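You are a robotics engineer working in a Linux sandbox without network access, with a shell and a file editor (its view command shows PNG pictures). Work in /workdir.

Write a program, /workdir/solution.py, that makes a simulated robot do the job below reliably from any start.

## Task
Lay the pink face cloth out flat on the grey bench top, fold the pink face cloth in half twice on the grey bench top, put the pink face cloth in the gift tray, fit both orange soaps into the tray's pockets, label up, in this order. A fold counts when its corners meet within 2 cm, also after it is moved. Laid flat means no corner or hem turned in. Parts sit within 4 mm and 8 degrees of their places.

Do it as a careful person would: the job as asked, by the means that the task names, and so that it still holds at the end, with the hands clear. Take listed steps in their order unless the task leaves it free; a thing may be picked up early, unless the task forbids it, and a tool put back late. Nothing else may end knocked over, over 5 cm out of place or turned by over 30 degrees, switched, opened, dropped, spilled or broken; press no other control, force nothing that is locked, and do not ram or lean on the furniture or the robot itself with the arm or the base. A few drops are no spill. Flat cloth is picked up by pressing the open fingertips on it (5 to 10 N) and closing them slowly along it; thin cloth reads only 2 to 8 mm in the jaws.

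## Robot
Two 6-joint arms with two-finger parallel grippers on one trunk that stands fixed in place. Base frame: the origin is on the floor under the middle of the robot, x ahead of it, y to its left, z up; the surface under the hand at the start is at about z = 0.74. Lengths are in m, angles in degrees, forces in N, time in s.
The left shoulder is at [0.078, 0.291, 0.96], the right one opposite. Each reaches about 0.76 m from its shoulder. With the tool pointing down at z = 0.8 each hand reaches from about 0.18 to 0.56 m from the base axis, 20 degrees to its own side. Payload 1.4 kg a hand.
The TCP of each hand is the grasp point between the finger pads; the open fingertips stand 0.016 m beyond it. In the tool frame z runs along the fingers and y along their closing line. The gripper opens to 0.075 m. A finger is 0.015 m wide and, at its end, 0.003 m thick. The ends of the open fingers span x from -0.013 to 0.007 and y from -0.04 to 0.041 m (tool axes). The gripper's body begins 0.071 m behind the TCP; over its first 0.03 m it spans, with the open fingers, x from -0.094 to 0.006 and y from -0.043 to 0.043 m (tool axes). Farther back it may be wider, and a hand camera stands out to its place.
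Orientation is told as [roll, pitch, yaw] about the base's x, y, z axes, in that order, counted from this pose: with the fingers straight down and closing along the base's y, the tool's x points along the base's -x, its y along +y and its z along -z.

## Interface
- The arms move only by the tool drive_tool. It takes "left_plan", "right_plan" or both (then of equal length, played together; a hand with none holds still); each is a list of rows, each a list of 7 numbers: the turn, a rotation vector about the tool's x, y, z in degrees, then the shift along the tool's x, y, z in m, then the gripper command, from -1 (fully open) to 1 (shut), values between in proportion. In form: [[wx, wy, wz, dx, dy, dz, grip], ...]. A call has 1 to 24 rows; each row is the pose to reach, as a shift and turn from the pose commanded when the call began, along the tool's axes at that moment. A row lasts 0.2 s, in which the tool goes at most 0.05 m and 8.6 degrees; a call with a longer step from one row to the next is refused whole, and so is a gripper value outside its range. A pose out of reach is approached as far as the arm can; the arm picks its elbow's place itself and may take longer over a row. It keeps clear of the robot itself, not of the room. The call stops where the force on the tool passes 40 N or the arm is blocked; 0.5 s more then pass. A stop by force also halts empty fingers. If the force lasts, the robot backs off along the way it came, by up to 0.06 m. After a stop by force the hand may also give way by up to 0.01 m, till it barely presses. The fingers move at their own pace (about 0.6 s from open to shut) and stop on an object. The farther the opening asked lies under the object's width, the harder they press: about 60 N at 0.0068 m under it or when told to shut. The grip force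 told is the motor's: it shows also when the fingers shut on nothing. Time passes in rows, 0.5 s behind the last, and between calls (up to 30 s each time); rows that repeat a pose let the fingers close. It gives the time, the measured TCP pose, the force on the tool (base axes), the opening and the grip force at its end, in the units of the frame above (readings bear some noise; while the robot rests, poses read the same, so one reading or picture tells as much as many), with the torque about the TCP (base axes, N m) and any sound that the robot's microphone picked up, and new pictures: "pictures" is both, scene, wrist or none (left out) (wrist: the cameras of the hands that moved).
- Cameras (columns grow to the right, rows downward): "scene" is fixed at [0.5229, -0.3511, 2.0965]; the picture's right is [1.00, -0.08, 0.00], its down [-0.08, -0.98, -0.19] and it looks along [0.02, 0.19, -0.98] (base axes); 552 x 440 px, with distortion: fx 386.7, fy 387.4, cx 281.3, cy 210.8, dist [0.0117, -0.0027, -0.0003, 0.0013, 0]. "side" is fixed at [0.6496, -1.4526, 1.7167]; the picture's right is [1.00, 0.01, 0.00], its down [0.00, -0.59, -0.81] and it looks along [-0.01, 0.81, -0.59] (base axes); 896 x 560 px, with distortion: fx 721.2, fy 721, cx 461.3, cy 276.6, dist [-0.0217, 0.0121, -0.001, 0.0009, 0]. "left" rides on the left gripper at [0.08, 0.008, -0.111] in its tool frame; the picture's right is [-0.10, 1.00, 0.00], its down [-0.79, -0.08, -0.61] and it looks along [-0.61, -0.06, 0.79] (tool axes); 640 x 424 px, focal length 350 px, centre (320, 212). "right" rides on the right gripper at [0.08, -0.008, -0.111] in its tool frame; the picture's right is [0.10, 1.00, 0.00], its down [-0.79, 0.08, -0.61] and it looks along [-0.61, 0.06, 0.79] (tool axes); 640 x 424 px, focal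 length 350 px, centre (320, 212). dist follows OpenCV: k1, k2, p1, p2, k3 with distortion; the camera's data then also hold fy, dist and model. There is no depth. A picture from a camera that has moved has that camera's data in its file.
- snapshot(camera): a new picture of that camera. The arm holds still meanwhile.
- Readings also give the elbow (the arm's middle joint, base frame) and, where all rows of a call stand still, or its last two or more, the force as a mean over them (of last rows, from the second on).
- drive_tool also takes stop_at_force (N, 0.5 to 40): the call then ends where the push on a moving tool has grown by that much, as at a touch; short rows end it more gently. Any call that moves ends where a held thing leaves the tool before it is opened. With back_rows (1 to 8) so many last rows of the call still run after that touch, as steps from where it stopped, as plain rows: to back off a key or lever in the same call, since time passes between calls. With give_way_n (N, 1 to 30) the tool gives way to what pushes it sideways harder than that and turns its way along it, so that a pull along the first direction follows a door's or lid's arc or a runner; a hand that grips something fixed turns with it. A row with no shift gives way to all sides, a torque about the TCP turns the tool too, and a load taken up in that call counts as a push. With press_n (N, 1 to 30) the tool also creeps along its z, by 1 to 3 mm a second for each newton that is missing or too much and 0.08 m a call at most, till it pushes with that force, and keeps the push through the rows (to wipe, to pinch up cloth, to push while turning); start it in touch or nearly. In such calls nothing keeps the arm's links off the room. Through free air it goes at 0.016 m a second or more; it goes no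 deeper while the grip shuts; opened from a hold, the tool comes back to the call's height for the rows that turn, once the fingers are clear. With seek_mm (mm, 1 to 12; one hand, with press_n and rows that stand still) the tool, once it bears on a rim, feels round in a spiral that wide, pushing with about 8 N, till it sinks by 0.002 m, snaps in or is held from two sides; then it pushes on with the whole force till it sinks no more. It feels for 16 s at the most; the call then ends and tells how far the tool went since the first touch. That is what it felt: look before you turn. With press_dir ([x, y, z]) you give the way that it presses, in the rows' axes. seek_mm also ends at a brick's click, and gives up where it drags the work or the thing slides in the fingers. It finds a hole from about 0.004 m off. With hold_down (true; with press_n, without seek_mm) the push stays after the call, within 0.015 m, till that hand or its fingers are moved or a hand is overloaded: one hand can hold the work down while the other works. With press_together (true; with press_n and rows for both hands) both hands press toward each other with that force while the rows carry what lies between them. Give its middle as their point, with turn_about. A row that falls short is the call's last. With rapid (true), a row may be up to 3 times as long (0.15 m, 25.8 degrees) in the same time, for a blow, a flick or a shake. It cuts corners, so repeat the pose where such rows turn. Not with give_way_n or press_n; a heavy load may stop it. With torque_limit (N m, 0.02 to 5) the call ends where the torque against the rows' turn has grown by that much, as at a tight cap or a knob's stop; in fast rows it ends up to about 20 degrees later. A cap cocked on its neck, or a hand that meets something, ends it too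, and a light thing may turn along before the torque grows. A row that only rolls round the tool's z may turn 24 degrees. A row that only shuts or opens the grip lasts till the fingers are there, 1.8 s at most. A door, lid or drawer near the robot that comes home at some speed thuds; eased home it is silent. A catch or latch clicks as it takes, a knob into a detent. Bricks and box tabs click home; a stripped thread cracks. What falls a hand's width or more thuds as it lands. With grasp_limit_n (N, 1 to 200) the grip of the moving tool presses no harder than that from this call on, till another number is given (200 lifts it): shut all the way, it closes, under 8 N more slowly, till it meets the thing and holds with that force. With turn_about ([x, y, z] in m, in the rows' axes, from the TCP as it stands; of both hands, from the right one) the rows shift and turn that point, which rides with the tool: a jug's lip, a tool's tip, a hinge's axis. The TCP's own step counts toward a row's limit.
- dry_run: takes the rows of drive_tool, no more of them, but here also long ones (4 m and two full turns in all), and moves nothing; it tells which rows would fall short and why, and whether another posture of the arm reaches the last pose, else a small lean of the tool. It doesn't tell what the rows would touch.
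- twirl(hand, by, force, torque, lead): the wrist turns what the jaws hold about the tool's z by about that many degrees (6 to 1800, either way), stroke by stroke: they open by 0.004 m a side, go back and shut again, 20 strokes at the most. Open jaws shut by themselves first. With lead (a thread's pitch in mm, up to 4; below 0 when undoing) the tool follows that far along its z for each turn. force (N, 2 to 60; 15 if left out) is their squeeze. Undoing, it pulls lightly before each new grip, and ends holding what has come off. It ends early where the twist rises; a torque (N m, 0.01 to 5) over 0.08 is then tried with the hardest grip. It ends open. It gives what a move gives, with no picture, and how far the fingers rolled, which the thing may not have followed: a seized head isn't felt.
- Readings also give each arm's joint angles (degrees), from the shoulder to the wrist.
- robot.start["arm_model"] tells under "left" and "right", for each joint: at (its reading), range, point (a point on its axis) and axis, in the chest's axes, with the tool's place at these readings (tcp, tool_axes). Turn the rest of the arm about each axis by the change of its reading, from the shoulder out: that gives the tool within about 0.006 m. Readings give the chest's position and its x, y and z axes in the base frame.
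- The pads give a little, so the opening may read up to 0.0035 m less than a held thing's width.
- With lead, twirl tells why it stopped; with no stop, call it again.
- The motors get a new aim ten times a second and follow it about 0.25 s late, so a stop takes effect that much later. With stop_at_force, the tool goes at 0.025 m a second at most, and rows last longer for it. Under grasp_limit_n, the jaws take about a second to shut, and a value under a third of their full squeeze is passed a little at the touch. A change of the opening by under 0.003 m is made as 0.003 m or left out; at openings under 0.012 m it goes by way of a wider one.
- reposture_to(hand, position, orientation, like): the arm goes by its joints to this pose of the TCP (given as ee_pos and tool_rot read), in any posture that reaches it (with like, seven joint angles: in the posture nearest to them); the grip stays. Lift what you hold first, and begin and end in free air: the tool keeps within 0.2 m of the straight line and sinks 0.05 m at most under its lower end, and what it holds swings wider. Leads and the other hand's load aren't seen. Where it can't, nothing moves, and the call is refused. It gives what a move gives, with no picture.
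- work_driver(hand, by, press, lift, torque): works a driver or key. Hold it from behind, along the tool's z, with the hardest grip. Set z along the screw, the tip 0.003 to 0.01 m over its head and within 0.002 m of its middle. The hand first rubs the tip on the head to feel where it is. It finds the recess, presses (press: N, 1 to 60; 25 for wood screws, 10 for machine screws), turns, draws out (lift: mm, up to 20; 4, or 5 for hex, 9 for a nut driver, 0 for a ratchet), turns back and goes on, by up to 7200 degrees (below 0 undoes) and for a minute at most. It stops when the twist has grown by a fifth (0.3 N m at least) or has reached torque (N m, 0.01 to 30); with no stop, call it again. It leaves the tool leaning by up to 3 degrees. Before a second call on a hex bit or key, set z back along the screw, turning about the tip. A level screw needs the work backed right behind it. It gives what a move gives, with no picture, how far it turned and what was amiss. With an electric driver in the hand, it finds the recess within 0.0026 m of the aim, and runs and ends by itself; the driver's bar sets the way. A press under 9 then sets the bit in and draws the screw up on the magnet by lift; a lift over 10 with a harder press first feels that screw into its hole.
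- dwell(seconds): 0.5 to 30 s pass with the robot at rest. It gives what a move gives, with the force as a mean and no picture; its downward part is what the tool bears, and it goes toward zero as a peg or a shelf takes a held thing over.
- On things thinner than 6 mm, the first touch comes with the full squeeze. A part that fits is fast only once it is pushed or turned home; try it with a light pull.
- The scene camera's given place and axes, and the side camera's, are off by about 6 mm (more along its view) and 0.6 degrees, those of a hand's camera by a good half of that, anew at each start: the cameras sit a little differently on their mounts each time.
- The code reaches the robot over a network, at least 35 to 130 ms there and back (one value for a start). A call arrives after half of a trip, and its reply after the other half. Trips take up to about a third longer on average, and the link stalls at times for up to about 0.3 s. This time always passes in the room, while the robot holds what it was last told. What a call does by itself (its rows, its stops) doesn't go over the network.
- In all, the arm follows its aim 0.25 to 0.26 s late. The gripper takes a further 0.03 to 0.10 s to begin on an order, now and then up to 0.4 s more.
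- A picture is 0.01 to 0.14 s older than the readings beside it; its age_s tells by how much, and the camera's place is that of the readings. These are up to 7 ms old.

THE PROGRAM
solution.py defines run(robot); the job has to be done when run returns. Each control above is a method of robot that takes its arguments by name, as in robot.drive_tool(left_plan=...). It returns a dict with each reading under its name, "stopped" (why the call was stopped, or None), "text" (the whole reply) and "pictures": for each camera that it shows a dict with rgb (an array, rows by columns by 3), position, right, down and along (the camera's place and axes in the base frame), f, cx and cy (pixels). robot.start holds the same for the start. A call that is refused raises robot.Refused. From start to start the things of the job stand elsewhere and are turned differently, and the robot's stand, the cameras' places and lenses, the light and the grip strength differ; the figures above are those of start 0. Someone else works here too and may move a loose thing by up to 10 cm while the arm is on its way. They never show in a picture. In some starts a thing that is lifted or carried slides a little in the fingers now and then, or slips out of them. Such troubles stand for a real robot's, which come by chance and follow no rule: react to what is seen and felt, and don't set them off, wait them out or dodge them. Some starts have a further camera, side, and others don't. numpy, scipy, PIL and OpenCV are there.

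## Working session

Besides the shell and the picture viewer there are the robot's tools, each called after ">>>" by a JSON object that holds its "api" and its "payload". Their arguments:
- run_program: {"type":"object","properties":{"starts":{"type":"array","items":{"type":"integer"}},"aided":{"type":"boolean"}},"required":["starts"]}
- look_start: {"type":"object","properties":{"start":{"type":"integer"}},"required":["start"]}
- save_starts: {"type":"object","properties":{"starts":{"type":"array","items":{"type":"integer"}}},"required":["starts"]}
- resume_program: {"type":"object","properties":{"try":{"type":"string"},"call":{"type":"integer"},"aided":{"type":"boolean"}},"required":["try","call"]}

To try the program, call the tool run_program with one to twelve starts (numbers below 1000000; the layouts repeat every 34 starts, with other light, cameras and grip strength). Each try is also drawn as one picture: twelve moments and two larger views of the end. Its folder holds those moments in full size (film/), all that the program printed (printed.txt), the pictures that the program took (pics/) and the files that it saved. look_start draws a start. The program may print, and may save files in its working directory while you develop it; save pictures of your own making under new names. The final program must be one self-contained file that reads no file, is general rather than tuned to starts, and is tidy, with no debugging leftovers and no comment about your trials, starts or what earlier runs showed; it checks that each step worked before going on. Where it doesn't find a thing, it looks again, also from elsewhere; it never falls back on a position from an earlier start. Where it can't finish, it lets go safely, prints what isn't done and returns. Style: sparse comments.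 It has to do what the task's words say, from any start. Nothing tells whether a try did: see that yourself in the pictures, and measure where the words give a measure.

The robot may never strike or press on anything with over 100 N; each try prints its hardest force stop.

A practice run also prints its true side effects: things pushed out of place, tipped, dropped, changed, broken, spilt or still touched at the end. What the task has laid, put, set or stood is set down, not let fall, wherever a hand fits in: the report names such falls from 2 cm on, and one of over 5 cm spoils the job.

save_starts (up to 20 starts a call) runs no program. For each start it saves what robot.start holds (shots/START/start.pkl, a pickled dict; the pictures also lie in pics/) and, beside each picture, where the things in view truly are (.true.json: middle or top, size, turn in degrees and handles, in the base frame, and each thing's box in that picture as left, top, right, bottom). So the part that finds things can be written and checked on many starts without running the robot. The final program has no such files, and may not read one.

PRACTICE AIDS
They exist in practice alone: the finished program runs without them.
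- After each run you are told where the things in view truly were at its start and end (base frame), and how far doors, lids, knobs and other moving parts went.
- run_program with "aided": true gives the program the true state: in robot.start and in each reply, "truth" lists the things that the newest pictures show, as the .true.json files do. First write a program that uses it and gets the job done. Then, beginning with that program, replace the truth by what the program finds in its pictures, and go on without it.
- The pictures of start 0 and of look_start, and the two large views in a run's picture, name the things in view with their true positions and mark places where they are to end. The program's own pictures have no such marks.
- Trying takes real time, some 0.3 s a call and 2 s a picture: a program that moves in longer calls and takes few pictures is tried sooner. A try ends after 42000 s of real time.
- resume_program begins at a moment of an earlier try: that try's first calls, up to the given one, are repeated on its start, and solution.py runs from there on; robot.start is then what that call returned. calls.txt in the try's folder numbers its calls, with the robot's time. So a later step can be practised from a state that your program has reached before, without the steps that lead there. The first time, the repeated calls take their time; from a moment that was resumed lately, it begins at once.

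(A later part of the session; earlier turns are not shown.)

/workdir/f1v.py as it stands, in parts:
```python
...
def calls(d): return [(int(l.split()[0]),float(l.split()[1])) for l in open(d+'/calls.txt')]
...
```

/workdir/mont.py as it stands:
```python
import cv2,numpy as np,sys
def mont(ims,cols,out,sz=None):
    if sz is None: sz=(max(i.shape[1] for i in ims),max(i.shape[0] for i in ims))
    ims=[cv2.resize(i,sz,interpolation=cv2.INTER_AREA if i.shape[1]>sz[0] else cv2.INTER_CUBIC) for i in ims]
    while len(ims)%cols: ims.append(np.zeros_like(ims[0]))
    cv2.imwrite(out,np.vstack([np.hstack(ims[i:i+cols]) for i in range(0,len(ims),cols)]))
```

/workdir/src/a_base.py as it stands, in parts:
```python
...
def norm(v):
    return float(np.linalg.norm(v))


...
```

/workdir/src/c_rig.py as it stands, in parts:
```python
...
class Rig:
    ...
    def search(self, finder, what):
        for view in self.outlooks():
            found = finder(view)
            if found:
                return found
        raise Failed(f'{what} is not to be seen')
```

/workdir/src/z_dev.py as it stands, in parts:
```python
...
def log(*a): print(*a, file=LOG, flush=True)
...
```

View /workdir/v/m0.png

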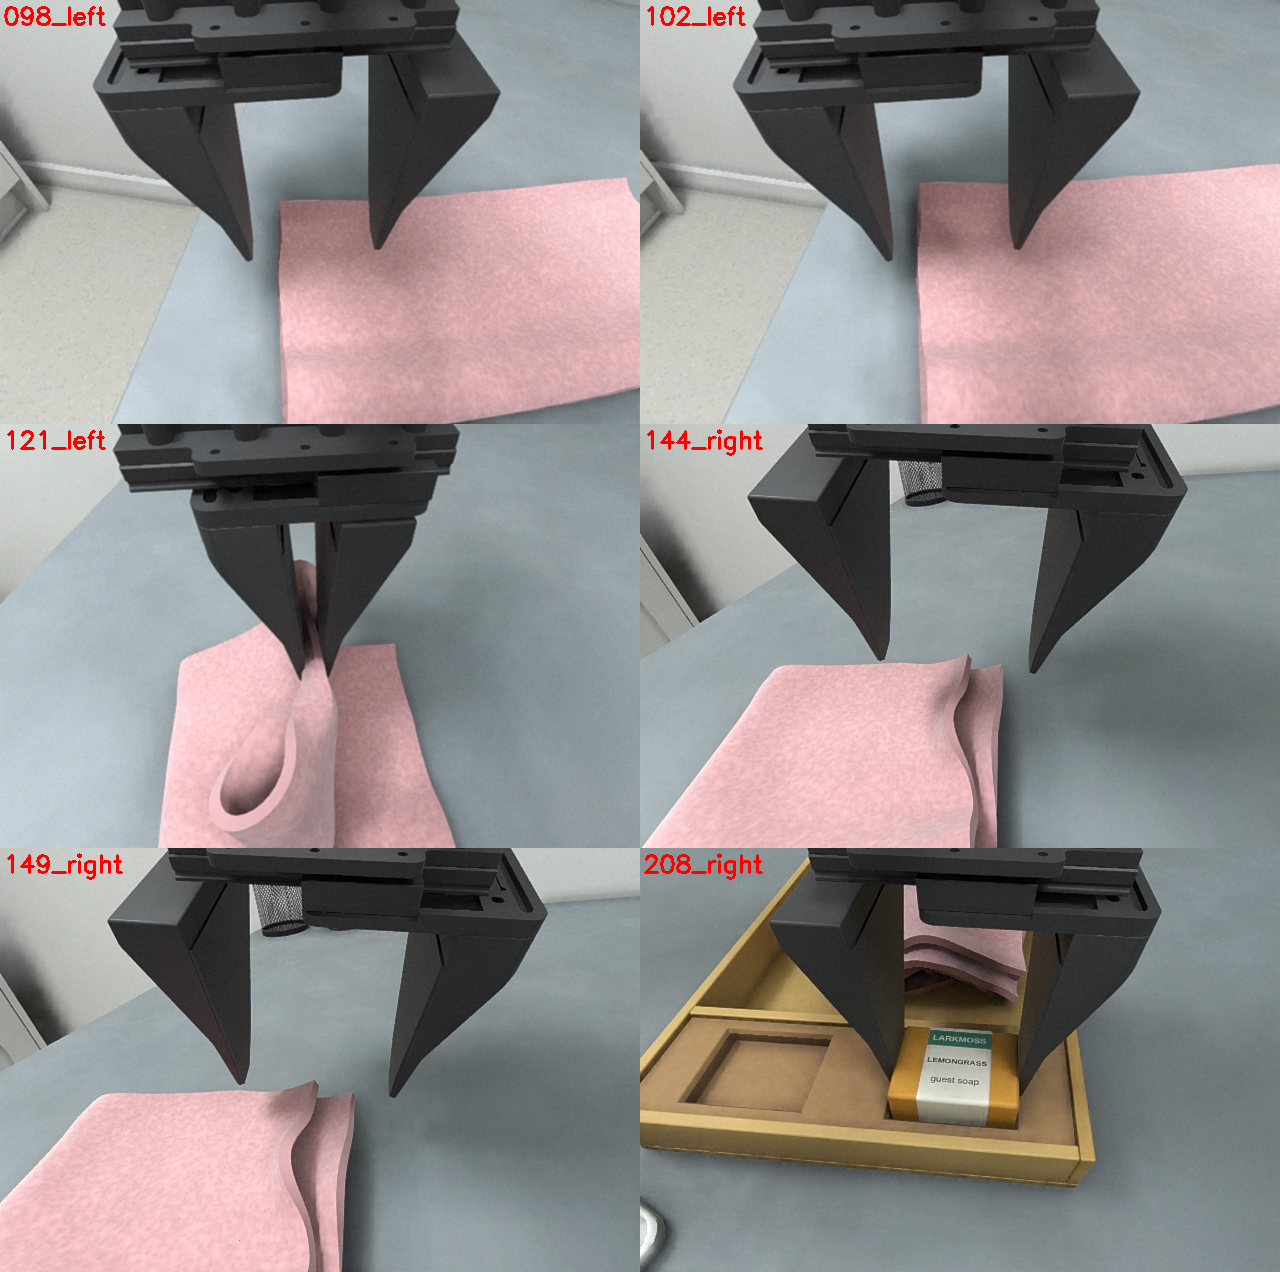

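```bash
cd /workdir; for r in $(ls runs | cut -c1-3 | sort -u); do d=$(ls -d runs/${r}_* | head -1); n=$(ls -d runs/${r}_* | wc -l); echo "$r n=$n $(grep -A1 'def stow(' $d/solution.py 2>/dev/null | tr '\n' ' ' | cut -c1-200)"; done; cat src/x30.py
```

```text
003 n=1 
004 n=3 
005 n=12 
006 n=12 
007 n=12 
008 n=6 
009 n=12     def stow(self, outline, centre, yaw):         """Hang the packet from its open side and lay it in the tray, the same side up.""" 
010 n=12     def stow(self, outline, centre, yaw):         """Hang the packet from its crease and draw it over the rim into the tray.""" 
011 n=8     def stow(self, outline, centre, yaw):         """Hang the packet from its crease and draw it over the rim into the tray.""" 
012 n=6     def stow(self, outline, centre, yaw):         """Hang the packet from its crease and draw it over the rim into the tray.""" 
013 n=12     def stow(self, outline):         """Take the packet by its spine and draw it down into the tray.""" 
014 n=12     def stow(self, outline):         """Take the packet by its spine and draw it down into the tray.""" 
015 n=1     def stow(self, outline):         """Take the packet by its open side and draw it down into the tray.""" 
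016 n=12     def stow(self, outline):         """Take the packet by its open side and draw it down into the tray.""" 
017 n=1     def stow(self, outline):         """Take the packet by its open side and draw it down into the tray.""" 
018 n=1     def stow(self, outline):         """Take the packet by its open side and draw it down into the tray.""" 
019 n=1     def stow(self, outline):         """Take the packet by its open side and draw it down into the tray.""" 
020 n=1     def stow(self, outline):         """Take the packet by its open side and draw it down into the tray.""" 
021 n=1     def stow(self, outline):         """Take the packet by its open side and draw it down into the tray.""" 
022 n=1     def stow(self, outline):         """Take the packet by its open side and draw it down into the tray.""" 
023 n=1     def stow(self, outline):         """Take the packet by its open side and draw it down into the tray.""" 
024 n=1     def stow(self, outline):         """Take the packet by its open side and draw it down into the tray.""" 
025 n=1     def stow(self, outline):         """Take the packet by its open side and draw it down into the tray.""" 
026 n=12     def stow(self, outline):         """Take the packet by its open side and draw it down into the tray.""" 
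027 n=1     def stow(self, outline):         """Take the packet by its open side and draw it down into the tray.""" 
028 n=12     def stow(self, outline):         """Take the packet by its open side and draw it down into the tray.""" 
029 n=1     def stow(self, outline):         """Take the packet by its open side and draw it down into the tray.""" 
030 n=1     def stow(self, outline):         """Take the packet by its open side and draw it down into the tray.""" 
031 n=1     def stow(self, outline):         """Take the packet by its open side and draw it down into the tray.""" 
032 n=1     def stow(self, outline):         """Take the packet by its open side and draw it down into the tray.""" 
033 n=1     def stow(self, outline):         """Take the packet by its open side and draw it down into the tray.""" 
034 n=1     def stow(self, outline):         """Take the packet by its open side and draw it down into the tray.""" 
035 n=1     def stow(self, outline):         """Take the packet by its open side and draw it down into the tray.""" 
036 n=1     def stow(self, outline):         """Take the packet by its open side and draw it down into the tray.""" 
037 n=1     def stow(self, outline):         """Take the packet by its open side and draw it down into the tray.""" 
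038 n=4     def stow(self, outline, inward):         """Take the packet by its spine and draw it over the tray's rim, so that the open side trails in.""" 
039 n=4     def stow(self, outline, inward):         """Take the packet by its spine and draw it over the tray's rim, so that the open side trails in.""" 
040 n=12     def stow(self, outline, inward, stay=False):         """Lift the packet by its spine till the layers hang free, and lay it down again; returns its new way.""" 
041 n=12     def stow(self, outline, bite, least):         """Scoop the packet up by its open end and draw it down into the tray.""" 
042 n=1     def stow(self, outline, bite, least):         """Scoop the packet up by its open end and draw it down into the tray.""" 
044 n=12     def stow(self, outline, bite, least):         """Scoop the packet up by its open end and draw it down into the tray.""" 
045 n=12     def stow(self, outline, bite, least):         """Scoop the packet up beside its open corner and draw it down into the tray.""" 
STARTS=[4,29,2,10,19,5,38,63,36,44,53,39]
MID=[(0.06,0.15),(0.055,0.105),(0.035,0.068),(0.014,0.042),(0.003,0.028),(0,0.022)]
DMID=[(0.11,0.19),(0.1,0.14),(0.065,0.1),(0.035,0.066),(0.015,0.04),(0.004,0.026),(0,0.021)]
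DTAUT=[(0.125,0.19),(0.12,0.14),(0.095,0.095),(0.065,0.06),(0.04,0.036),(0.018,0.023),(0,0.02)]
KINDS=dict(
  Em=dict(kind='E',s3=0.045,bite=0.044,path=MID),
  Ec=dict(kind='E',s3=0.026,bite=0.046,path=MID),
  Dm=dict(kind='D',bite=0.054,path=DMID),
  Dt=dict(kind='D',bite=0.054,path=DTAUT),
  R=dict(kind='R',bite=0.064,path=[(0.1,0.18),(0.095,0.125),(0.065,0.088),(0.038,0.056),(0.015,0.032),(0,0.018)]))
def defaults():
    VAR.update(cap=330, attempts=6, soap_attempts=4)
def peek(rig,tag,u,v,hands=()):
    dev_reply(rig.robot.snapshot(camera='left')); dev_state(tag,u,v)
def trial(self, outline, K, to_tray):
    rig, hand, kind, bite = self.rig, 'right', K['kind'], K['bite']
    quad,u,v=self.frame_of(outline,self.spine); corner,mid=quad[1],quad.mean(0)
    if kind=='E': inward=u; at=corner+K['s3']*unit(quad[0]-corner)+bite*u; mark=corner+min(0.03,K['s3']*0.7)*v; bias=0.01
    else: inward=unit(u+v); at=corner+bite*inward; mark=corner; bias=0.012*(kind=='D')
    def landing(bed,turn,at):
        Q=rz(math.radians(bed[1]+turn-bearing(u)))
        return bed[0]+Q[:2,:2]@(at-mid+bias*inward), Q
    bed_of=lambda tray:(points_of(tray,BED)[:2],bearing(tray[1][:,0]))
    bed=bed_of(self.tray) if to_tray else (np.array([0.35,self.near[1]-0.09]),90)
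    plans=[]
    for turn in (0,90,180,270) if to_tray else (0,):
        end,Q=landing(bed,turn,at); trail=Q[:2,:2]@inward; azimuth=bearing(end-base_of(hand)[:2])
        for yaw in ([bearing(inward),bearing(inward)+180] if kind=='R' else [bearing(inward)-90]):
            final=yaw+bearing(Q[:,0])
            if abs(wrap(final-azimuth))>100: continue
            if kind=='R': poses=[(at,yaw,0)]; more=[(end,final,0)]
            else: poses=[(at-0.025*inward,yaw,8),(at,yaw,40)]; more=[(end,final,35),(end+K['path'][0][0]*trail,final,40),(end-0.025*trail,final,10)]
            both=self.steady(hand,*poses,*more,least=-12 if kind=='R' else -4); turns=both or self.steady(hand,*poses,least=-4)
            if turns:
                pitch=pitch_of(turns[0])
                if kind!='E' and not self.steady(hand,*poses,least=-4) is None and abs(pitch_of(self.steady(hand,*poses,least=-4)[0]))>(8 if VAR.get('slides',0)<2 else 30): continue
                plans.append((abs(pitch)+50*(not both)+0.2*abs(wrap(final-yaw))+15*(kind=='R' and abs(wrap(yaw-bearing(inward)))>90),tool(yaw,pitch),turn))
    log('  plans',[(round(c),round(yaw_of(R)),round(pitch_of(R)),t) for c,R,t in plans])
    if not plans:
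        VAR['slid']=True; VAR['slides']=VAR.get('slides',0)+1
        return self.slide(quad,np.array([0.345,self.near[1]-0.09]))
    _,R,turn=min(plans,key=lambda p:p[0]); level=BED_LEVEL*to_tray
    spot=Spot(at,mid,R) if kind=='R' else Spot(at,mark,R,inward,0.012)
    seen=None
    if to_tray:
        end,Q=landing(bed,turn,at); Rq=Q@(R if kind=='R' else Spot(at,None,R,inward,0.008).stop(0,0)[3])
        rig.travel({hand:self.paths({hand:[(end+0.02*Q[:2,:2]@inward,0.1,None,Rq)]})[hand][0][:2]},0.06,hold=1,pictures='wrist')
        shift,view=np.r_[self.shift[hand],0],rig.hand_view(hand); view.hide_pink()
        seen=sight_tray(view,(self.tray[0]+shift,self.tray[1]))
        log('  tray',None if seen is None else (seen[0]-self.tray[0]-shift)*1000); DBG.clear()
    rig.travel({'left':leaning('left',(0.42,self.near[1]+0.15),0.05,tool(-90,35))})
    def go(xy,R,stops,**o): return self.carry({hand:[(xy,*s) for s in stops]},{hand:R},o.pop('step',0.01),**o)
    if kind=='R':
        if not self.hover(outline.points,{hand:spot},SPAN,4,0.06): return log('NOTE no hover')
        go(at,R,[(0.014,)]); go(at,R,[(0.012,)],push=9.0,hold=2)
        go(at,R,[(0.012,w) for w in np.linspace(SPAN,0.012,15)],push=9.0,hold=3,pictures='wrist',grasp_limit_n=20)
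        self.floor[hand]=0
    else:
        if not self.pinch(quad,{hand:spot},min(bite+0.018,0.073),4,True,8.0): return log('NOTE no pinch')
        rig.stay([hand],pictures='wrist')
    peek(rig,'held',u,v)
    if rig.width(hand)<0.006:
        log('NOTE thin',rig.width(hand))
        return None if kind=='R' else self.unroll({hand:spot},0.013,bite+0.012)
    if seen is not None: bed=bed_of((seen[0]-np.r_[self.shift[hand],0],seen[1]))
    xy,Q=landing(bed,turn,spot.at); trail=Q[:2,:2]@inward; u2,v2=Q[:2,:2]@u,Q[:2,:2]@v
    end=Spot(xy,None,Q@R) if kind=='R' else Spot(xy,None,Q@R,trail,0.008,spot.trim)
    def down(*stops,**o):
        return self.carry({hand:[(xy+x*trail,self.floor[hand]+level+z,None,end.stop(0,0,0.004*(z>0.03))[3]) for x,z in stops]},**o)
    path=K['path']; top=path[0][1]; k=top/0.15
    ok=self.carry({hand:[(spot.at+x*k*inward,z) for x,z in ((0.005,0.045),(0.025,0.095*k),(0.03,top))]},{hand:spot.stop(0,0)[3]})
    ok=ok and down(path[0],step=0.025,hold=1,pictures='wrist'); peek(rig,'over',u2,v2)
    ok=ok and down(*path[1:4],step=0.012,pictures='wrist'); peek(rig,'mid',u2,v2)
    ok=ok and down(*path[4:],step=0.01,hold=1,pictures='wrist'); peek(rig,'down',u2,v2)
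    self.spine=u2
    if not ok: log('NOTE lost')
    elif kind=='R':
        z=0.012+level
        go(xy,end.R,[(z,)],push=5.0,hold=1)
        go(xy,end.R,[(z,w) for w in np.linspace(rig.width(hand),SPAN,12)],push=5.0,hold=2,pictures='wrist',grasp_limit_n=200)
        go(xy,end.R,[(z+0.018,),(0.07,)],hold=1,pictures='wrist'); peek(rig,'free',u2,v2)
        go(xy,end.R,[(0.07,0.014)],hold=2); go(xy,end.R,[(z+0.004,)]); go(xy,end.R,[(z,)],push=4.0,hold=1)
        go(xy,end.R,[(z,w) for w in np.linspace(0.014,SPAN,8)],push=4.0,hold=2)
        go(xy,end.R,[(z+0.018,),(0.07,)],hold=1,pictures='wrist'); peek(rig,'free2',u2,v2)
    else:
        self.unroll({hand:end},0.013+level,min(bite+0.012,0.07))
        rig.stay([hand],pictures='wrist'); peek(rig,'free',u2,v2)
def run(robot):
    try: main(robot)
    except Exception: log('  | EXC',traceback.format_exc()[-600:])
def main(robot):
    dev_reply(robot.start); n=which(robot); i=STARTS.index(n) if n in STARTS else 0; defaults()
    rig=Rig(robot); job=Cloth(rig); order=['Dm','Ec','R','Dt','Em']
    o=job.fold(job.look()); k=i
    for _ in range(7):
        last=NOW[0]>262 or _==6; name=order[k%5]
        if NOW[0]>305: break
        log('STOW',name,'tray' if last else 'bench'); VAR['slid']=False
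        o=job.attempt(trial,job,o,KINDS[name],last)
        dev_state('slid' if VAR['slid'] else 'stow',job.spine,left_of(job.spine))
        if VAR['slid']: continue
        if last: dev_tray(job,o); break
        k+=1+(i//5==1)+2*(i//5==2)
        if not o.is_folded(0.5,0.5): log('NOTE unfolded'); break
    rig.park()
```

```bash
cd /workdir; for d in runs/040_* runs/039_* runs/038_*; do echo $d; grep -h "^ST \(fold2\|stow\|hang\|held\|down\)" $d/log.txt | sed 's/ A \[[^]]*\]//; s/, /,/g' | cut -c1-90; done | head -120; sed -n '/def stow(/,/^    def [a-z_]*(self/p' runs/040_start4/solution.py | head -70
```

```text
runs/040_start0
ST fold2 B[2,-5] C[5,-7] D[-4,8] max=17 z [3,8,19,25] top 46 t=177
ST held B[4,4] C[5,8] D[-12,0] max=18 z [3,8,19,25] top 43 t=243
ST down B[31,17] C[42,15] D[11,20] max=45 z [2,5,17,33] top 41 t=252
ST stow B[32,15] C[40,12] D[9,20] max=41 z [2,7,20,33] top 41 t=262
ST held B[27,17] C[31,14] D[-1,21] max=34 z [2,10,23,30] top 40 t=292
ST down B[23,17] C[34,13] D[-3,28] max=40 z [7,18,27,37] top 50 t=303
ST stow B[22,16] C[34,11] D[-2,29] max=40 z [7,18,27,36] top 41 t=310
runs/040_start1
runs/040_start11
ST fold2 B[3,-7] C[16,-11] D[8,2] max=19 z [3,8,15,28] top 39 t=143
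ST held B[8,2] C[13,17] D[-2,13] max=21 z [3,8,14,28] top 38 t=215
ST down B[19,25] C[28,30] D[2,39] max=41 z [2,5,17,24] top 39 t=224
ST stow B[18,26] C[27,30] D[2,39] max=41 z [2,6,17,24] top 39 t=234
ST held B[15,27] C[24,33] D[-2,41] max=41 z [2,6,17,24] top 39 t=285
ST down B[19,21] C[38,26] D[6,39] max=46 z [7,12,15,32] top 44 t=297
ST down B[25,21] C[43,24] D[20,38] max=50 z [7,9,9,30] top 45 t=298
ST stow B[25,21] C[43,24] D[20,38] max=50 z [7,10,9,31] top 45 t=306
runs/040_start13
ST fold2 B-A[-11,-17] C-D[16,-19] z [3,13,8,3] D [453,307] top 24 t=204
ST fold2 B-A[-11,-17] C-D[14,-15] z [3,13,10,3] D [453,313] top 23 t=226
ST fold2 B[-11,-16] C[13,-3] D[6,7] max=29 z [3,5,11,21] top 42 t=267
ST held B[15,-10] C[4,15] D[-7,12] max=31 z [3,5,10,19] top 40 t=336
ST down B[18,10] C[8,14] D[-5,14] max=23 z [2,17,27,29] top 41 t=345
ST stow B[16,5] C[8,9] D[-5,11] max=22 z [2,17,27,29] top 40 t=354
ST held B[4,-3] C[-3,2] D[-18,2] max=22 z [3,11,20,24] top 41 t=386
ST down B[26,15] C[33,5] D[16,11] max=34 z [7,18,25,36] top 51 t=397
ST stow B[26,14] C[33,5] D[17,9] max=33 z [7,18,25,36] top 50 t=405
runs/040_start14
ST fold2 B[-8,-10] C[12,-13] D[6,-3] max=19 z [3,7,9,27] top 40 t=148
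ST held B[10,-7] C[12,12] D[0,9] max=18 z [3,8,9,24] top 38 t=212
ST down B[14,3] C[21,10] D[4,13] max=23 z [3,5,13,23] top 52 t=222
ST stow B[13,2] C[19,10] D[4,13] max=21 z [3,5,13,24] top 46 t=231
ST held B[13,5] C[17,13] D[-1,13] max=20 z [3,6,14,24] top 41 t=264
ST down B[13,23] C[21,26] D[-2,31] max=33 z [7,13,30,33] top 65 t=277
ST stow B[13,24] C[21,26] D[-1,30] max=33 z [7,13,30,34] top 56 t=284
runs/040_start16
ST fold2 B-A[-1,-10] C-D[3,-9] z [3,11,12,3] D [456,271] top 23 t=141
ST fold2 B[-1,-10] C[-1,-12] D[-8,3] max=17 z [3,8,16,24] top 38 t=182
ST held B[9,0] C[9,1] D[-6,-2] max=16 z [3,8,16,26] top 39 t=251
ST down B[16,-6] C[22,-10] D[-7,-1] max=31 z [3,3,14,26] top 44 t=261
ST stow B[15,-7] C[20,-10] D[-7,0] max=30 z [3,3,15,26] top 44 t=270
ST held B[15,-7] C[20,-10] D[-11,0] max=32 z [3,3,15,24] top 44 t=306
ST down B[19,20] C[27,16] D[-3,24] max=31 z [7,20,34,37] top 55 t=319
ST down B[19,20] C[28,16] D[-3,25] max=33 z [7,19,34,35] top 55 t=321
ST stow B[19,20] C[28,16] D[-3,25] max=33 z [7,19,34,35] top 47 t=328
runs/040_start17
ST fold2 B[-8,-7] C[5,-6] D[8,3] max=20 z [3,10,19,26] top 40 t=152
ST held B[7,-9] C[6,6] D[-7,11] max=23 z [3,9,18,23] top 38 t=217
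ST down B[12,-12] C[42,-5] D[16,8] max=42 z [3,3,9,21] top 49 t=227
ST stow B[36,-18] C[42,-11] D[19,6] max=43 z [3,3,11,19] top 43 t=236
ST held B[37,-16] C[43,-9] D[20,7] max=44 z [3,3,10,18] top 42 t=268
ST down B[62,-5] C[71,-3] D[43,22] max=71 z [8,20,38,54] top 68 t=281
ST stow B[62,-6] C[68,-5] D[39,20] max=68 z [8,25,45,55] top 67 t=288
runs/040_start20
ST fold2 B[7,-11] C[11,-9] D[-19,-6] max=31 z [3,9,18,33] top 40 t=160
ST held B[13,5] C[9,10] D[-2,-14] max=26 z [3,8,16,32] top 35 t=227
ST down B[23,6] C[26,-6] D[13,-22] max=29 z [3,7,15,23] top 41 t=236
ST stow B[24,4] C[24,-7] D[10,-23] max=31 z [3,7,16,23] top 46 t=246
ST held B[23,3] C[22,-9] D[6,-24] max=32 z [3,8,16,23] top 43 t=276
ST down B[9,14] C[24,-7] D[7,-17] max=31 z [8,11,22,29] top 53 t=287
ST stow B[9,14] C[24,-7] D[7,-17] max=31 z [8,11,21,29] top 49 t=295
runs/040_start21
ST fold2 B-A[-5,-10] C-D[-3,-8] z [3,14,10,3] D [445,272] top 22 t=156
ST fold2 B-A[-5,-8] C-D[-2,-6] z [3,15,10,3] D [445,284] top 22 t=184
ST fold2 B[-4,-7] C[12,-7] D[9,7] max=19 z [3,9,18,20] top 37 t=222
ST held B[7,-5] C[9,11] D[-7,16] max=24 z [3,8,17,20] top 37 t=289
ST down B[12,1] C[17,2] D[-13,18] max=34 z [3,8,19,20] top 45 t=298
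ST stow B[12,2] C[16,3] D[-11,18] max=31 z [3,8,19,20] top 46 t=307
ST held B[11,4] C[14,4] D[-17,16] max=34 z [3,8,20,19] top 37 t=341
ST down B[13,-1] C[17,-5] D[-18,17] max=41 z [8,14,36,22] top 52 t=352
ST down B[13,-1] C[17,-5] D[-13,18] max=37 z [8,14,37,24] top 52 t=354
ST stow B[13,-1] C[18,-4] D[-8,17] max=34 z [8,14,38,24] top 52 t=361
runs/040_start23
ST fold2 B[22,5] C[34,-1] D[16,16] max=34 z [3,3,4,25] top 39 t=170
ST held B[-1,23] C[5,34] D[-18,25] max=34 z [3,3,3,24] top 37 t=244
ST down B[20,22] C[26,28] D[-3,29] max=38 z [2,3,12,27] top 44 t=254
ST stow B[18,23] C[24,30] D[-7,30] max=39 z [2,3,12,26] top 46 t=265
ST held B[17,23] C[23,30] D[-9,29] max=37 z [2,3,13,26] top 47 t=297
ST down B[21,6] C[27,14] D[-12,16] max=39 z [35,22,34,52] top 64 t=309
ST stow B[23,6] C[26,15] D[-14,17] max=40 z [35,25,37,51] top 58 t=317
runs/040_start6
ST fold2 B[-4,0] C[-13,-12] D[-4,7] max=21 z [3,9,19,25] top 39 t=268
ST held B[0,-4] C[10,-9] D[-14,0] max=26 z [3,9,19,23] top 41 t=336
ST down B[25,4] C[33,-6] D[4,8] max=34 z [2,19,26,30] top 47 t=345
ST stow B[6,-3] C[14,-13] D[-15,0] max=32 z [3,10,18,24] top 44 t=354
ST held B[5,-4] C[14,-14] D[-14,-1] max=32 z [3,10,18,24] top 43 t=407
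ST down B[26,-3] C[30,-14] D[14,4] max=33 z [8,22,40,29] top 50 t=418
ST stow B[26,-4] C[29,-16] D[13,2] max=34 z [8,23,38,29] top 48 t=426
runs/040_start7
ST fold2 B[6,-10] C[19,-16] D[7,5] max=25 z [3,8,10,25] top 41 t=158
ST held B[7,8] C[12,21] D[-7,8] max=24 z [3,8,9,26] top 42 t=228
ST down B[8,9] C[17,10] D[-7,7] max=24 z [3,8,15,25] top 48 t=237
ST stow B[7,9] C[17,10] D[-6,6] max=24 z [3,8,15,26] top 43 t=247
ST held B[7,9] C[16,10] D[-14,9] max=30 z [3,8,14,27] top 42 t=277
ST down B[10,8] C[22,3] D[-13,13] max=36 z [8,13,20,30] top 52 t=288
ST stow B[10,8] C[22,3] D[-11,12] max=35 z [8,12,20,29] top 45 t=296
runs/039_start12
ST fold2 B[-6,-13] C[4,-10] D[-9,-3] max=15 z [3,9,14,25] top 34 t=269
ST held B[11,-6] C[7,6] D[-3,-2] max=15 z [3,9,14,27] top 34 t=341
ST down B[8,-1] C[-2,16] D[-16,15] max=29 z [8,15,15,31] top 52 t=353
ST stow B[8,-2] C[-4,16] D[-18,15] max=31 z [8,15,15,30] top 40 t=363
runs/039_start2
ST fold2 B[-10,-14] C[16,-16] D[10,-12] max=26 z [3,6,3,21] top 37 t=201
runs/039_start22
ST fold2 B[-7,-2] C[-4,-7] D[-1,6] max=13 z [3,10,21,27] top 39 t=313
ST held B[1,-6] C[4,-4] D[-9,4] max=16 z [3,10,21,27] top 35 t=384
ST down B[-2,-3] C[3,-3] D[-30,17] max=38 z [8,15,26,27] top 47 t=397
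ST stow B[-1,-3] C[5,-3] D[-29,17] max=38 z [8,15,26,26] top 40 t=406
runs/039_start3
ST fold2 B[-12,-6] C[11,-3] D[13,35] max=48 z [3,9,11,17] top 48 t=320
ST stow B[2,-13] C[5,9] D[-31,30] max=53 z [3,9,11,17] top 48 t=380
ST stow B[5,-11] C[2,10] D[-48,24] max=63 z [3,9,11,16] top 48 t=447
runs/038_start10
ST fold2 B[14,-9] C[23,-12] D[-3,-2] max=27 z [3,5,12,22] top 42 t=190
ST held B[11,12] C[12,22] D[-2,4] max=25 z [3,5,10,23] top 39 t=247
ST down B[45,9] C[31,18] D[19,7] max=46 z [8,8,39,36] top 48 t=260
ST stow B[45,9] C[30,17] D[19,7] max=46 z [8,8,39,36] top 43 t=269
runs/038_start19
ST fold2 B[0,-15] C[-2,56] D[-24,97] max=114 z [3,13,31,27] top 72 t=199sed: can't read runs/040_start4/solution.py: No such file or directory
```

```bash
cd /workdir; cat > r8.py <<'E'
import re,glob,sys,numpy as np
n=lambda s:[np.array(eval(x),float) for x in re.findall(r'\[[^\[\]]*\]',s)]
sp=lambda s:[np.array(list(map(float,x.split()))) for x in re.findall(r'\[([^\]]*)\]',s)]
R=[]
for d in sorted(sum([glob.glob(f'runs/{r}_start*') for r in sys.argv[1:]],[])):
    L=open(d+'/log.txt').read().split('\n')
    for i,l in enumerate(L):
        if l.startswith('ST fold1') and 'B-A' in l:
            j=max(k for k in range(i) if L[k].startswith('FOLD1')); seg=L[j:i+1]
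            ti=[k for k,s in enumerate(seg) if s.startswith('TR lay')]
            if len(ti)<3: continue
            tr=n(seg[ti[-1]]); f=n(l)
            oc0=np.array(eval([s for s in L[:j] if s.startswith('LOOK')][-1].split('oc=')[1]))[:,:2]*1000
            k=np.argsort(oc0[:,0]); u=oc0[k[2:]].mean(0)-oc0[k[:2]].mean(0); u/=np.linalg.norm(u)
            for h,k,g in (('l',0,f[1][0]),('r',4,f[0][0])):
                car=[(q,sp(s)) for q,s in enumerate(seg) if s.strip().startswith('carry') and s.split()[2]==h]
                before=[c for q,c in car if q<ti[-1]][-1]; after=[c for q,c in car if q>ti[-1]]
                if len(after)<4: continue
                bite=[float(s.split()[2]) for s in seg if s.startswith('BITE') and s.split()[1][0]==h][-1]
                mv=(after[1][0]-before[0])[:2]@u*1000
                P=tr[k+1][0]-tr[k+2][0]+mv
                e=after[1][1]; pin=[sp(s) for s in seg if s.strip().startswith('pinch') and s.split()[2]==h][-1]
                ga=[s for s in seg if s.strip().startswith('gauge '+h)][-1]; lev=float(ga.split('level=')[1])
                lv=[s for s in seg if s.strip().startswith('LEVEL '+h)][-1]
                w=float(re.search(r'w=([\d.]+)',seg[[q for q,c in car if q<ti[-1]][-1]]).group(1))*1000
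                A=f[3] if h=='r' else f[4]
                row=[g,bite,P+bite,g-P-bite,tr[k+1][0]-tr[k][0],tr[k+1][2]-tr[k][2],w,lev,e[:2]@u,e[2],pin[1][:2]@u,after[2][1][:2]@u,after[2][1][2],f[2][2 if h=='l' else 1]]
                R.append([h=='l']+row)
                print(d[5:].ljust(12),h,*[f'{x:6.1f}' for x in row])
R=np.array(R); R=R[abs(R[:,1])<40]; np.set_printoptions(precision=2,suppress=True,linewidth=200)
print('g bite P+b U-b Ctip_u Ctip_z w lev eu ez pin_eu open_eu open_ez zC')
for h in (1,0):
    X=R[R[:,0]==h][:,1:]; print(X.mean(0)); print(X.std(0)); print(np.corrcoef(X.T)[[0,2,3]])
E
python3 r8.py 044 045
```

```text
044_start10  l    2.0   36.0   -8.1   10.1   -4.0    9.0    3.7    1.3    3.8    2.6   -3.6   -2.9    0.7   16.0
044_start10  r    3.0   35.0    6.0   -3.0   -3.0    2.0    4.0    2.3    4.6    6.1   -2.6   -1.9    1.8   12.0
044_start19  l   -2.0   33.0   -1.0   -1.0    0.0   15.0    3.7    0.8    0.3    4.3  -10.2   -1.1    1.1    9.0
044_start19  r   -4.0   36.0    8.0  -12.0    2.0   17.0    3.0    3.4    4.8    4.5   -6.3    0.0    0.8   10.0
044_start2   l   11.0   35.0   -4.7   15.7   -6.0   11.0    4.6    2.9    1.0    4.2   -5.8    0.1    4.1   10.0
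044_start2   r   11.0   41.0   17.0   -6.0   -2.0    1.0    5.0    4.7    3.2    3.7   -4.0   -0.8   -0.2   11.0
044_start29  l    5.0   39.0   -2.0    7.0   -2.0    6.0    4.6   -1.2    2.5    3.6   -8.5   -3.0   -1.2   12.0
044_start29  r   11.0   42.0   15.9   -4.9   -2.0   -2.0    4.0    6.2    1.1    2.5   -5.2   -2.5    1.0   13.0
044_start36  l   17.0   31.0  -15.9   32.9  -10.0    2.0    3.6    3.2    2.6    3.3   -6.7   -2.8    1.7    9.0
044_start36  r    7.0   39.0   15.1   -8.1    2.0   -2.0    4.0    5.6    3.5    5.4   -6.5   -3.1   -0.4   13.0
044_start38  l    8.0   36.0   -6.8   14.8   -6.0    3.0    4.7    1.9    2.0    4.9   -3.9   -2.7    0.7   17.0
044_start38  r   12.0   40.0   10.9    1.1    2.0   14.0    4.3    0.4    4.3    6.7   -6.6   -2.8    1.2    3.0
044_start39  l  -72.0   35.0   -6.8  -65.2    5.0    7.0    4.9   -2.7    1.9    3.4  -10.6   -4.1   -0.7   18.0
044_start39  r  -58.0   37.0   11.2  -69.2    1.0   16.0    3.8    4.4    0.9    2.7   -5.6   -0.3    0.0   33.0
044_start4   l    3.0   33.0  -13.0   16.0   -5.0    3.0    4.5    1.6   -0.0    2.6   -7.7    0.3    0.4   17.0
044_start4   r    1.0   38.0    9.8   -8.8    1.0   15.0    4.0    0.4    0.9    3.2   -6.7   -1.6    0.9    8.0
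044_start44  l   -1.0   35.0  -17.9   16.9   -9.0    3.0    3.4    1.4   -1.4    3.9   -6.3   -1.2    1.8   10.0
044_start44  r   -4.0   35.0    0.0   -4.0   -1.0    3.0    3.8    2.5   -0.6    3.9   -5.4   -3.2    1.3   13.0
044_start5   l    8.0   36.0   -2.4   10.4    6.0    6.0    4.8   -2.0    5.2    2.4  -13.1   -5.2   -2.7   17.0
044_start5   r   16.0   40.0   20.4   -4.4    0.0    7.0    4.6    3.9    8.2    7.3   -3.7   -0.6   -1.0    4.0
044_start53  l   -1.0   32.0   -6.0    5.0   -6.0    2.0    4.6    0.6    5.4    2.0   -8.8   -1.3    0.7   15.0
044_start53  r   -3.0   34.0    8.0  -11.0    1.0    0.0    3.6    3.3    2.5    6.6   -6.2   -5.3   -0.2   16.0
044_start63  l   10.0   40.0   -6.8   16.8   -2.0    8.0    4.2   -1.4    2.9    3.6   -5.5   -2.8   -1.0   16.0
044_start63  r   13.0   43.0   17.0   -4.0   -5.0   -5.0    5.1    5.8    4.8    6.2   -4.9   -0.2    2.6   12.0
045_start68  l    5.0   36.0   -9.0   14.0    1.0    6.0    3.6   -0.5    2.2    2.8   -9.7   -3.2   -1.2   16.0
045_start68  r    9.0   40.0    2.9    6.1   -5.0   -7.0    4.8    5.5    2.2    6.0   -4.3   -0.8    2.1   12.0
045_start69  l    3.0   36.0  -13.9   16.9    1.0    4.0    4.0    0.8    2.8    3.7   -2.2   -2.0   -0.3   17.0
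045_start69  r   -3.0   38.0   -3.1    0.1   -7.0   -5.0    3.6    7.2    1.6    5.8    1.7    0.6    1.4   15.0
045_start71  l    0.0   37.0  -13.8   13.8   -1.0    1.0    4.0    2.4    2.9    4.1   -4.0   -1.8    0.7   19.0
045_start71  r    8.0   38.0    9.0   -1.0    0.0   -2.0    4.0    5.9    4.0    2.0   -4.2   -0.1    3.3   12.0
045_start75  l   13.0   36.0  -15.0   28.0   -6.0    6.0    3.9    2.7    5.6    5.4   -5.7   -1.7    1.1   16.0
045_start75  r   -2.0   41.0    5.1   -7.1   -5.0   -1.0    3.9    4.3    2.3    7.0   -7.0   -1.2    0.4   13.0
045_start77  l   -3.0   37.0  -15.0   12.0  -10.0   11.0    4.4    2.8    0.1    3.8   -7.5    1.5    4.5    9.0
045_start77  r   -7.0   35.0    1.0   -8.0   -3.0    0.0    3.7    0.7    1.8    5.6   -4.7   -3.7    0.7   13.0
045_start80  l  -16.0   37.0  -11.0   -5.0    1.0   10.0    3.8   -0.1    3.3    4.1   -6.6   -1.6    0.1    9.0
045_start80  r    4.0   41.0    6.0   -2.0    6.0   -4.0    3.9    4.1    1.8    4.0   -3.5   -2.2   -2.8   15.0
045_start82  l   13.0   35.0  -21.9   34.9  -11.0    6.0    3.6    1.9    0.9    4.1   -2.3   -1.8    0.0   16.0
045_start82  r    0.0   39.0    4.2   -4.2   -7.0    0.0    3.8    4.5    3.5    7.9   -4.0   -4.5    0.9   15.0
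045_start83  l   -9.0   35.0  -14.9    5.9    1.0    8.0    3.5   -3.6    7.7    3.6  -12.0   -7.2   -2.9   16.0
045_start83  r    6.0   39.0    3.1    2.9   -8.0   -7.0    4.6    4.8    4.8    8.1   -2.9    1.6    3.4   15.0
045_start84  l   -4.0   40.0   -8.7    4.7   -4.0    6.0    3.8   -0.8    7.2    3.2   -7.8   -2.3   -0.5   18.0
045_start84  r    9.0   37.0    5.1    3.9   -3.0   -7.0    3.8    6.6    2.3    0.3   -5.1   -0.1    1.9   17.0
045_start92  l   -9.0   36.0  -11.8    2.8    4.0   23.0    3.8    1.6    3.6    3.1   -6.9   -1.3    0.2    9.0
045_start92  r  -12.0   34.0    5.1  -17.1   -4.0    2.0    4.2    1.4    2.2    6.1   -7.7   -1.1   -0.7   18.0
045_start94  l    8.0   50.0  -12.8   20.8   -9.0  -12.0    4.1    0.2    0.3    1.8  -19.1    0.3    1.0    8.0
045_start94  r   19.0   34.0   -6.1   25.1  -27.0    7.0    3.8    9.9    3.6    6.4   -5.6    1.5    3.9   10.0
045_start99  l   22.0   45.0   -7.9   29.9    1.0   -2.0    4.4    1.4    4.4    3.8   -5.6   -1.6    0.5   10.0
045_start99  r   13.0   37.0   -3.9   16.9   -7.0  -13.0    3.7    9.5    3.8    7.2   -0.5    0.2    4.8    9.0
g bite P+b U-b Ctip_u Ctip_z w lev eu ez pin_eu open_eu open_ez zC
[  3.61  36.78 -10.45  14.06  -3.3    5.87   4.06   0.78   2.84   3.52  -7.38  -1.97   0.41  13.52]
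[ 8.71  4.01  5.27 10.1   4.66  6.35  0.43  1.7   2.3   0.86  3.68  1.78  1.68  3.67]
[[ 1.    0.21  0.02  0.85 -0.3  -0.47  0.28  0.33 -0.12  0.1   0.13  0.05  0.13  0.05]
 [ 0.02  0.07  1.   -0.51  0.48  0.18  0.55 -0.34  0.18 -0.15 -0.24 -0.14 -0.18 -0.02]
 [ 0.85  0.14 -0.51  1.   -0.51 -0.5  -0.05  0.46 -0.2   0.17  0.24  0.11  0.2   0.05]]
[ 4.65 38.09  6.81 -2.16 -3.26  0.57  4.05  4.47  3.1   5.33 -4.61 -1.38  1.18 12.13]
[7.88 2.67 6.87 8.92 6.16 7.26 0.48 2.51 1.77 1.95 2.1  1.78 1.69 3.59]
[[ 1.    0.45  0.27  0.67 -0.3  -0.13  0.47  0.57  0.48 -0.03  0.18  0.4   0.38 -0.53]
 [ 0.27  0.58  1.   -0.53  0.56  0.24  0.49 -0.28  0.39 -0.19 -0.34 -0.2  -0.46 -0.31]
 [ 0.67 -0.04 -0.53  1.   -0.7  -0.3   0.03  0.72  0.13  0.12  0.41  0.51  0.69 -0.23]]
```

```bash
cd /workdir; cat > lv.py <<'E'
import cv2,sys,re,glob
from mont import mont
# last sight pictures of fold 1 for the given runs
ims=[]
for a in sys.argv[2:]:
    d='runs/'+a.replace('_','_start'); C=open(d+'/calls.txt').read().split('\n'); L=open(d+'/log.txt').read().split('\n')
    ti=[k for k,s in enumerate(L) if s.startswith('TR lay')][2]
    t=int([re.search(r't=(\d+)',s).group(1) for s in L[:ti] if s.strip().startswith('carry')][-1])
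    pics=sorted(int(f.split('/')[-1][:3]) for f in glob.glob(d+'/pics/*_right.png'))
    T={}
    for c in C:
        m=re.match(r'\s*(\d+)\D+?([\d.]+) s',c)
        if m: T[int(m.group(1))]=float(m.group(2))
    k=min([p for p in pics if T.get(p,0)>=t-0.5],key=lambda p:T[p])
    for h in ('left','right'):
        im=cv2.imread(f'{d}/pics/{k:03d}_{h}.png')[::-1,::-1][60:424,140:500].copy(); cv2.putText(im,a[4:]+h[0]+str(k),(3,24),0,0.8,(0,0,255),2); ims.append(im)
mont(ims,int(sys.argv[1]),'v/m0.png',(330,334))
E
head -5 runs/045_start82/calls.txt; python3 lv.py 4 045_82 045_80 045_94 045_92 045_75 045_83
```

```text
1 0.2 s dry_run
2 3.5 s drive_tool
3 3.6 s snapshot
4 4.2 s dry_run
5 8.2 s drive_tool
```

View /workdir/v/m0.png

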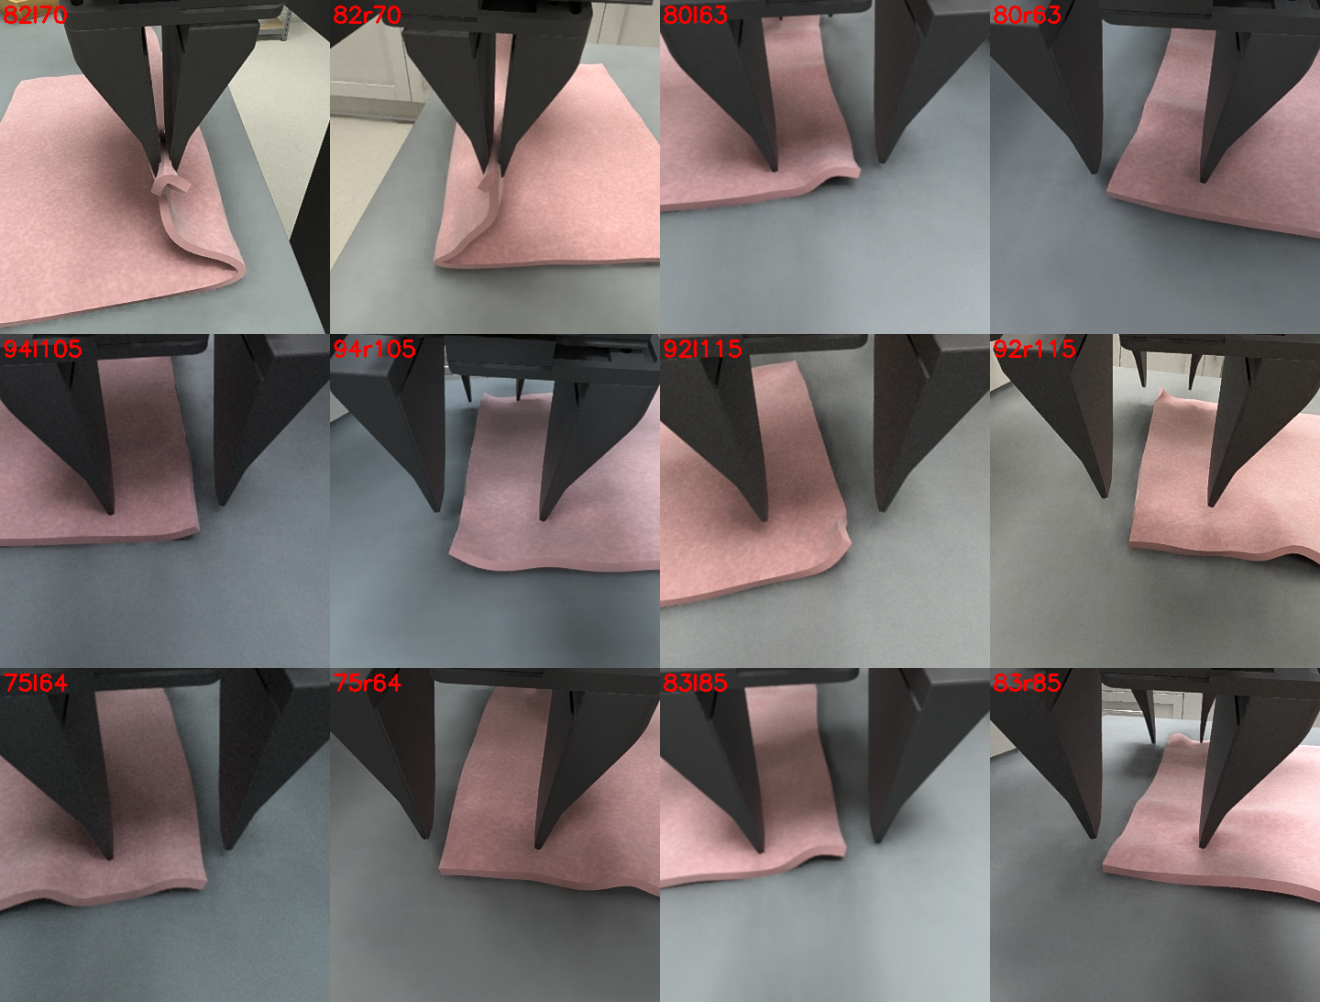

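```bash
cd /workdir; cat lib1.py | head -40; sed -n 55,75p runs/045_start82/calls.txt; cat runs/045_start82/pics/070_left.json; cat fake.py | head -60
```

```text
TABLE=0.74; TIP=0.016; UP=np.array([0,0,1.0])
STIFF=np.array([80,80,80,10,10,10.0]); DRAG=np.radians([0.3,1.2,0.9,0.65,0.4,0.55])
LOG=open('log.txt','w')
def log(*a): print(*a,file=LOG,flush=True)
def unit(v): v=np.array(v,float); return v/max(np.linalg.norm(v),1e-9)
def ang(v): return math.degrees(math.atan2(v[1],v[0]))
def dirv(a): return np.array([math.cos(math.radians(a)),math.sin(math.radians(a))])
def wrap(a,m=360): return (a+m/2)%m-m/2
def P(xy,h): return np.array([xy[0],xy[1],TABLE+TIP+h])
def ok(h,p,R,m=4):
    q=ik(h,p,R)
    if q is None: return False
    m=math.radians(m)
    return bool(np.all(q>LIMITS[:,0]+m) and np.all(q<LIMITS[:,1]-m) and q[2]>math.radians(32))
def pitched(yaw,t): return rz(math.radians(yaw))@ry(-math.radians(t))@DOWN
def lean(h,p,R0,most=70):
    r=ang((p-base_of(h))[:2]); a=math.radians(r); ax=np.array([math.sin(a),-math.cos(a),0])
    for dy in (0,10,-10,20,-20,30,-30,45,-45):
        for t in range(0,most+1,2):
            R=Rot.from_rotvec(ax*math.radians(t)).as_matrix()@rz(math.radians(dy))@R0
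            if ok(h,p,R): return R
    raise RuntimeError(f'reach {h} {p} {rpy_of(R0)}')
def grasp_pose(h,xy,close,prefer=0,free=90):
    best=None; r=ang(np.array(xy)-base_of(h)[:2])
    for dy in range(-free,free+1,5):
        for flip in (0,180):
            yaw=r+wrap(close-90+dy+flip-r)
            for t in sorted(range(-32,33,4),key=abs):
                R=pitched(yaw,t)
                if all(ok(h,P(xy,z),R) for z in (-0.03,0,0.05)):
                    c=abs(dy)+0.7*abs(t)+0.15*abs(wrap(yaw-r-prefer))
                    if best is None or c<best[0]: best=(c,yaw,t)
                    break
    if best is None: raise RuntimeError(f'no grasp {h} {xy}')
    return best[1:]
class Bot2:
    def __init__(s,robot):
        s.r=robot; s.last=robot.start; s.cmd={}; s.want={}; s.grip={}; s.play={}; s.bias={}; s.t0=time.time()
        for h in SIGN:
            s.cmd[h]=s.pose(h); s.want[h]=s.pose(h); s.play[h]=np.zeros(6); s.bias[h]=np.zeros(6)
55 80.3 s dry_run
56 82.7 s drive_tool
57 82.8 s dry_run
58 84.9 s drive_tool
59 85.7 s drive_tool
60 85.8 s dry_run
61 87.8 s drive_tool
62 88.5 s drive_tool
63 88.7 s dry_run
64 90.4 s drive_tool
65 91.3 s drive_tool
66 92.3 s drive_tool
67 93.0 s drive_tool
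68 93.2 s dry_run
69 94.5 s drive_tool
70 94.6 s dry_run
71 95.6 s drive_tool
72 95.6 s dry_run
73 97.8 s drive_tool
74 97.8 s dry_run
75 99.7 s drive_tool
{"position": [0.3223, 0.3387, 0.9035], "right": [0.9977, -0.0546, 0.0403], "down": [-0.0654, -0.6115, 0.7885], "along": [-0.0184, -0.7894, -0.6137], "f": 349.6, "cx": 320.0, "cy": 212.0, "age_s": 0.111}# dry check: kinematic robot with a painted flat cloth
import pickle,json,sys,numpy as np,cv2
G={}; exec(open('solution.py').read(),G); globals().update({k:v for k,v in G.items() if not k.startswith('__')})
import os
SEQ=eval(os.environ.get('SEQ','[0,1,2,3,4]'))
class Fake:
    class Refused(Exception): pass
    def __init__(s,n):
        s.start=pickle.load(open(f'shots/{n}/start.pkl','rb')); s.start['truth']=json.load(open(f'shots/{n}/pics/000_scene.true.json'))['things']; s.st=dict(s.start); s.looks=0
        s.polys=[None,[(.54,.28),(.30,.27),(.29,.02),(.46,.04),(.53,.15)],[(.575,.283),(.31,.283),(.31,.018),(.575,.018)],[(.47,.283),(.335,.283),(.335,.018),(.47,.018)],[(.47,.15),(.335,.15),(.335,.018),(.47,.018)],[(.415,.128),(.28,.128),(.28,-.008),(.415,-.008)]]
        v=View(s.start['pictures']['scene']); v.balance(); o=find_cloth(v); s.polys[0]=o.points; t=find_tray(v); G['find_tray']=lambda view:t
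    def paint(s,cam):
        cam=dict(cam); im=np.full(cam['rgb'].shape,150,np.uint8); P=np.array(s.polys[SEQ[min(max(s.looks-1,0),len(SEQ)-1)]]); P=np.vstack([np.linspace(a,b,30) for a,b in zip(P,np.roll(P,-1,0))])
        cv2.fillPoly(im,[np.clip(View(cam).pixels(np.c_[P,np.full(len(P),0.743)]),-5000,5000).astype(np.int32)],(220,160,162)); cam['rgb']=im; return cam
    def drive_tool(s,**k):
        s.st=dict(s.st); s.st['text']=''; s.st['pictures']={}
        for h in('left','right'):
            if h+'_plan' in k:
                rows=np.array(k[h+'_plan']); assert len(rows)<=24
                assert np.linalg.norm(np.diff(np.vstack([np.zeros(3),rows[:,3:6]]),axis=0),axis=1).max()<=(0.15 if k.get("rapid") else 0.05)
                R=Rot.from_euler('xyz',s.st[h+'_tool_rot'],degrees=True).as_matrix()@DOWN; r=rows[-1]
                p=np.array(s.st[h+'_ee_pos'])+R@r[3:6]; R=R@Rot.from_rotvec(r[:3],degrees=True).as_matrix()
                s.st[h+'_ee_pos']=list(p); s.st[h+'_tool_rot']=list(Rot.from_matrix(R@DOWN).as_euler('xyz',degrees=True))
                s.st[h+'_width']=max(float(os.environ.get("W",0.008)),(1-r[6])/2*SPAN); s.st[h+'_finger_force']=50*(r[6]>0.9)
                if k.get('pictures'):
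                    g=SIGN[h]; A=np.array([[-0.10*g,1,0],[-.79,-.08*g,-.61],[-.61,-.06*g,.79]])@R.T
                    s.st['pictures'][h]=s.paint(dict(s.start['pictures'][h],position=p+R@[0.08,0.008*g,-0.111],right=A[0],down=A[1],along=A[2]))
        s.st['time_s']+=0.2*len(rows)+0.6
        return s.st
    def reposture_to(s,hand,position,orientation):
        s.st=dict(s.st); s.st[hand+'_ee_pos']=position; s.st[hand+'_tool_rot']=orientation; return s.st
    def dry_run(s,**k):
        assert all(len(v)<=24 for v in k.values()); return dict(text='every row is in reach')
    def snapshot(s,camera):
        s.looks+=camera=='scene'; return dict(truth=s.start['truth'],text='',pictures={camera:s.paint(s.start['pictures'][camera])})
for n in map(int,sys.argv[1:]):
    f=Fake(n); G['run'](f); print(n,f.st['time_s'])
```

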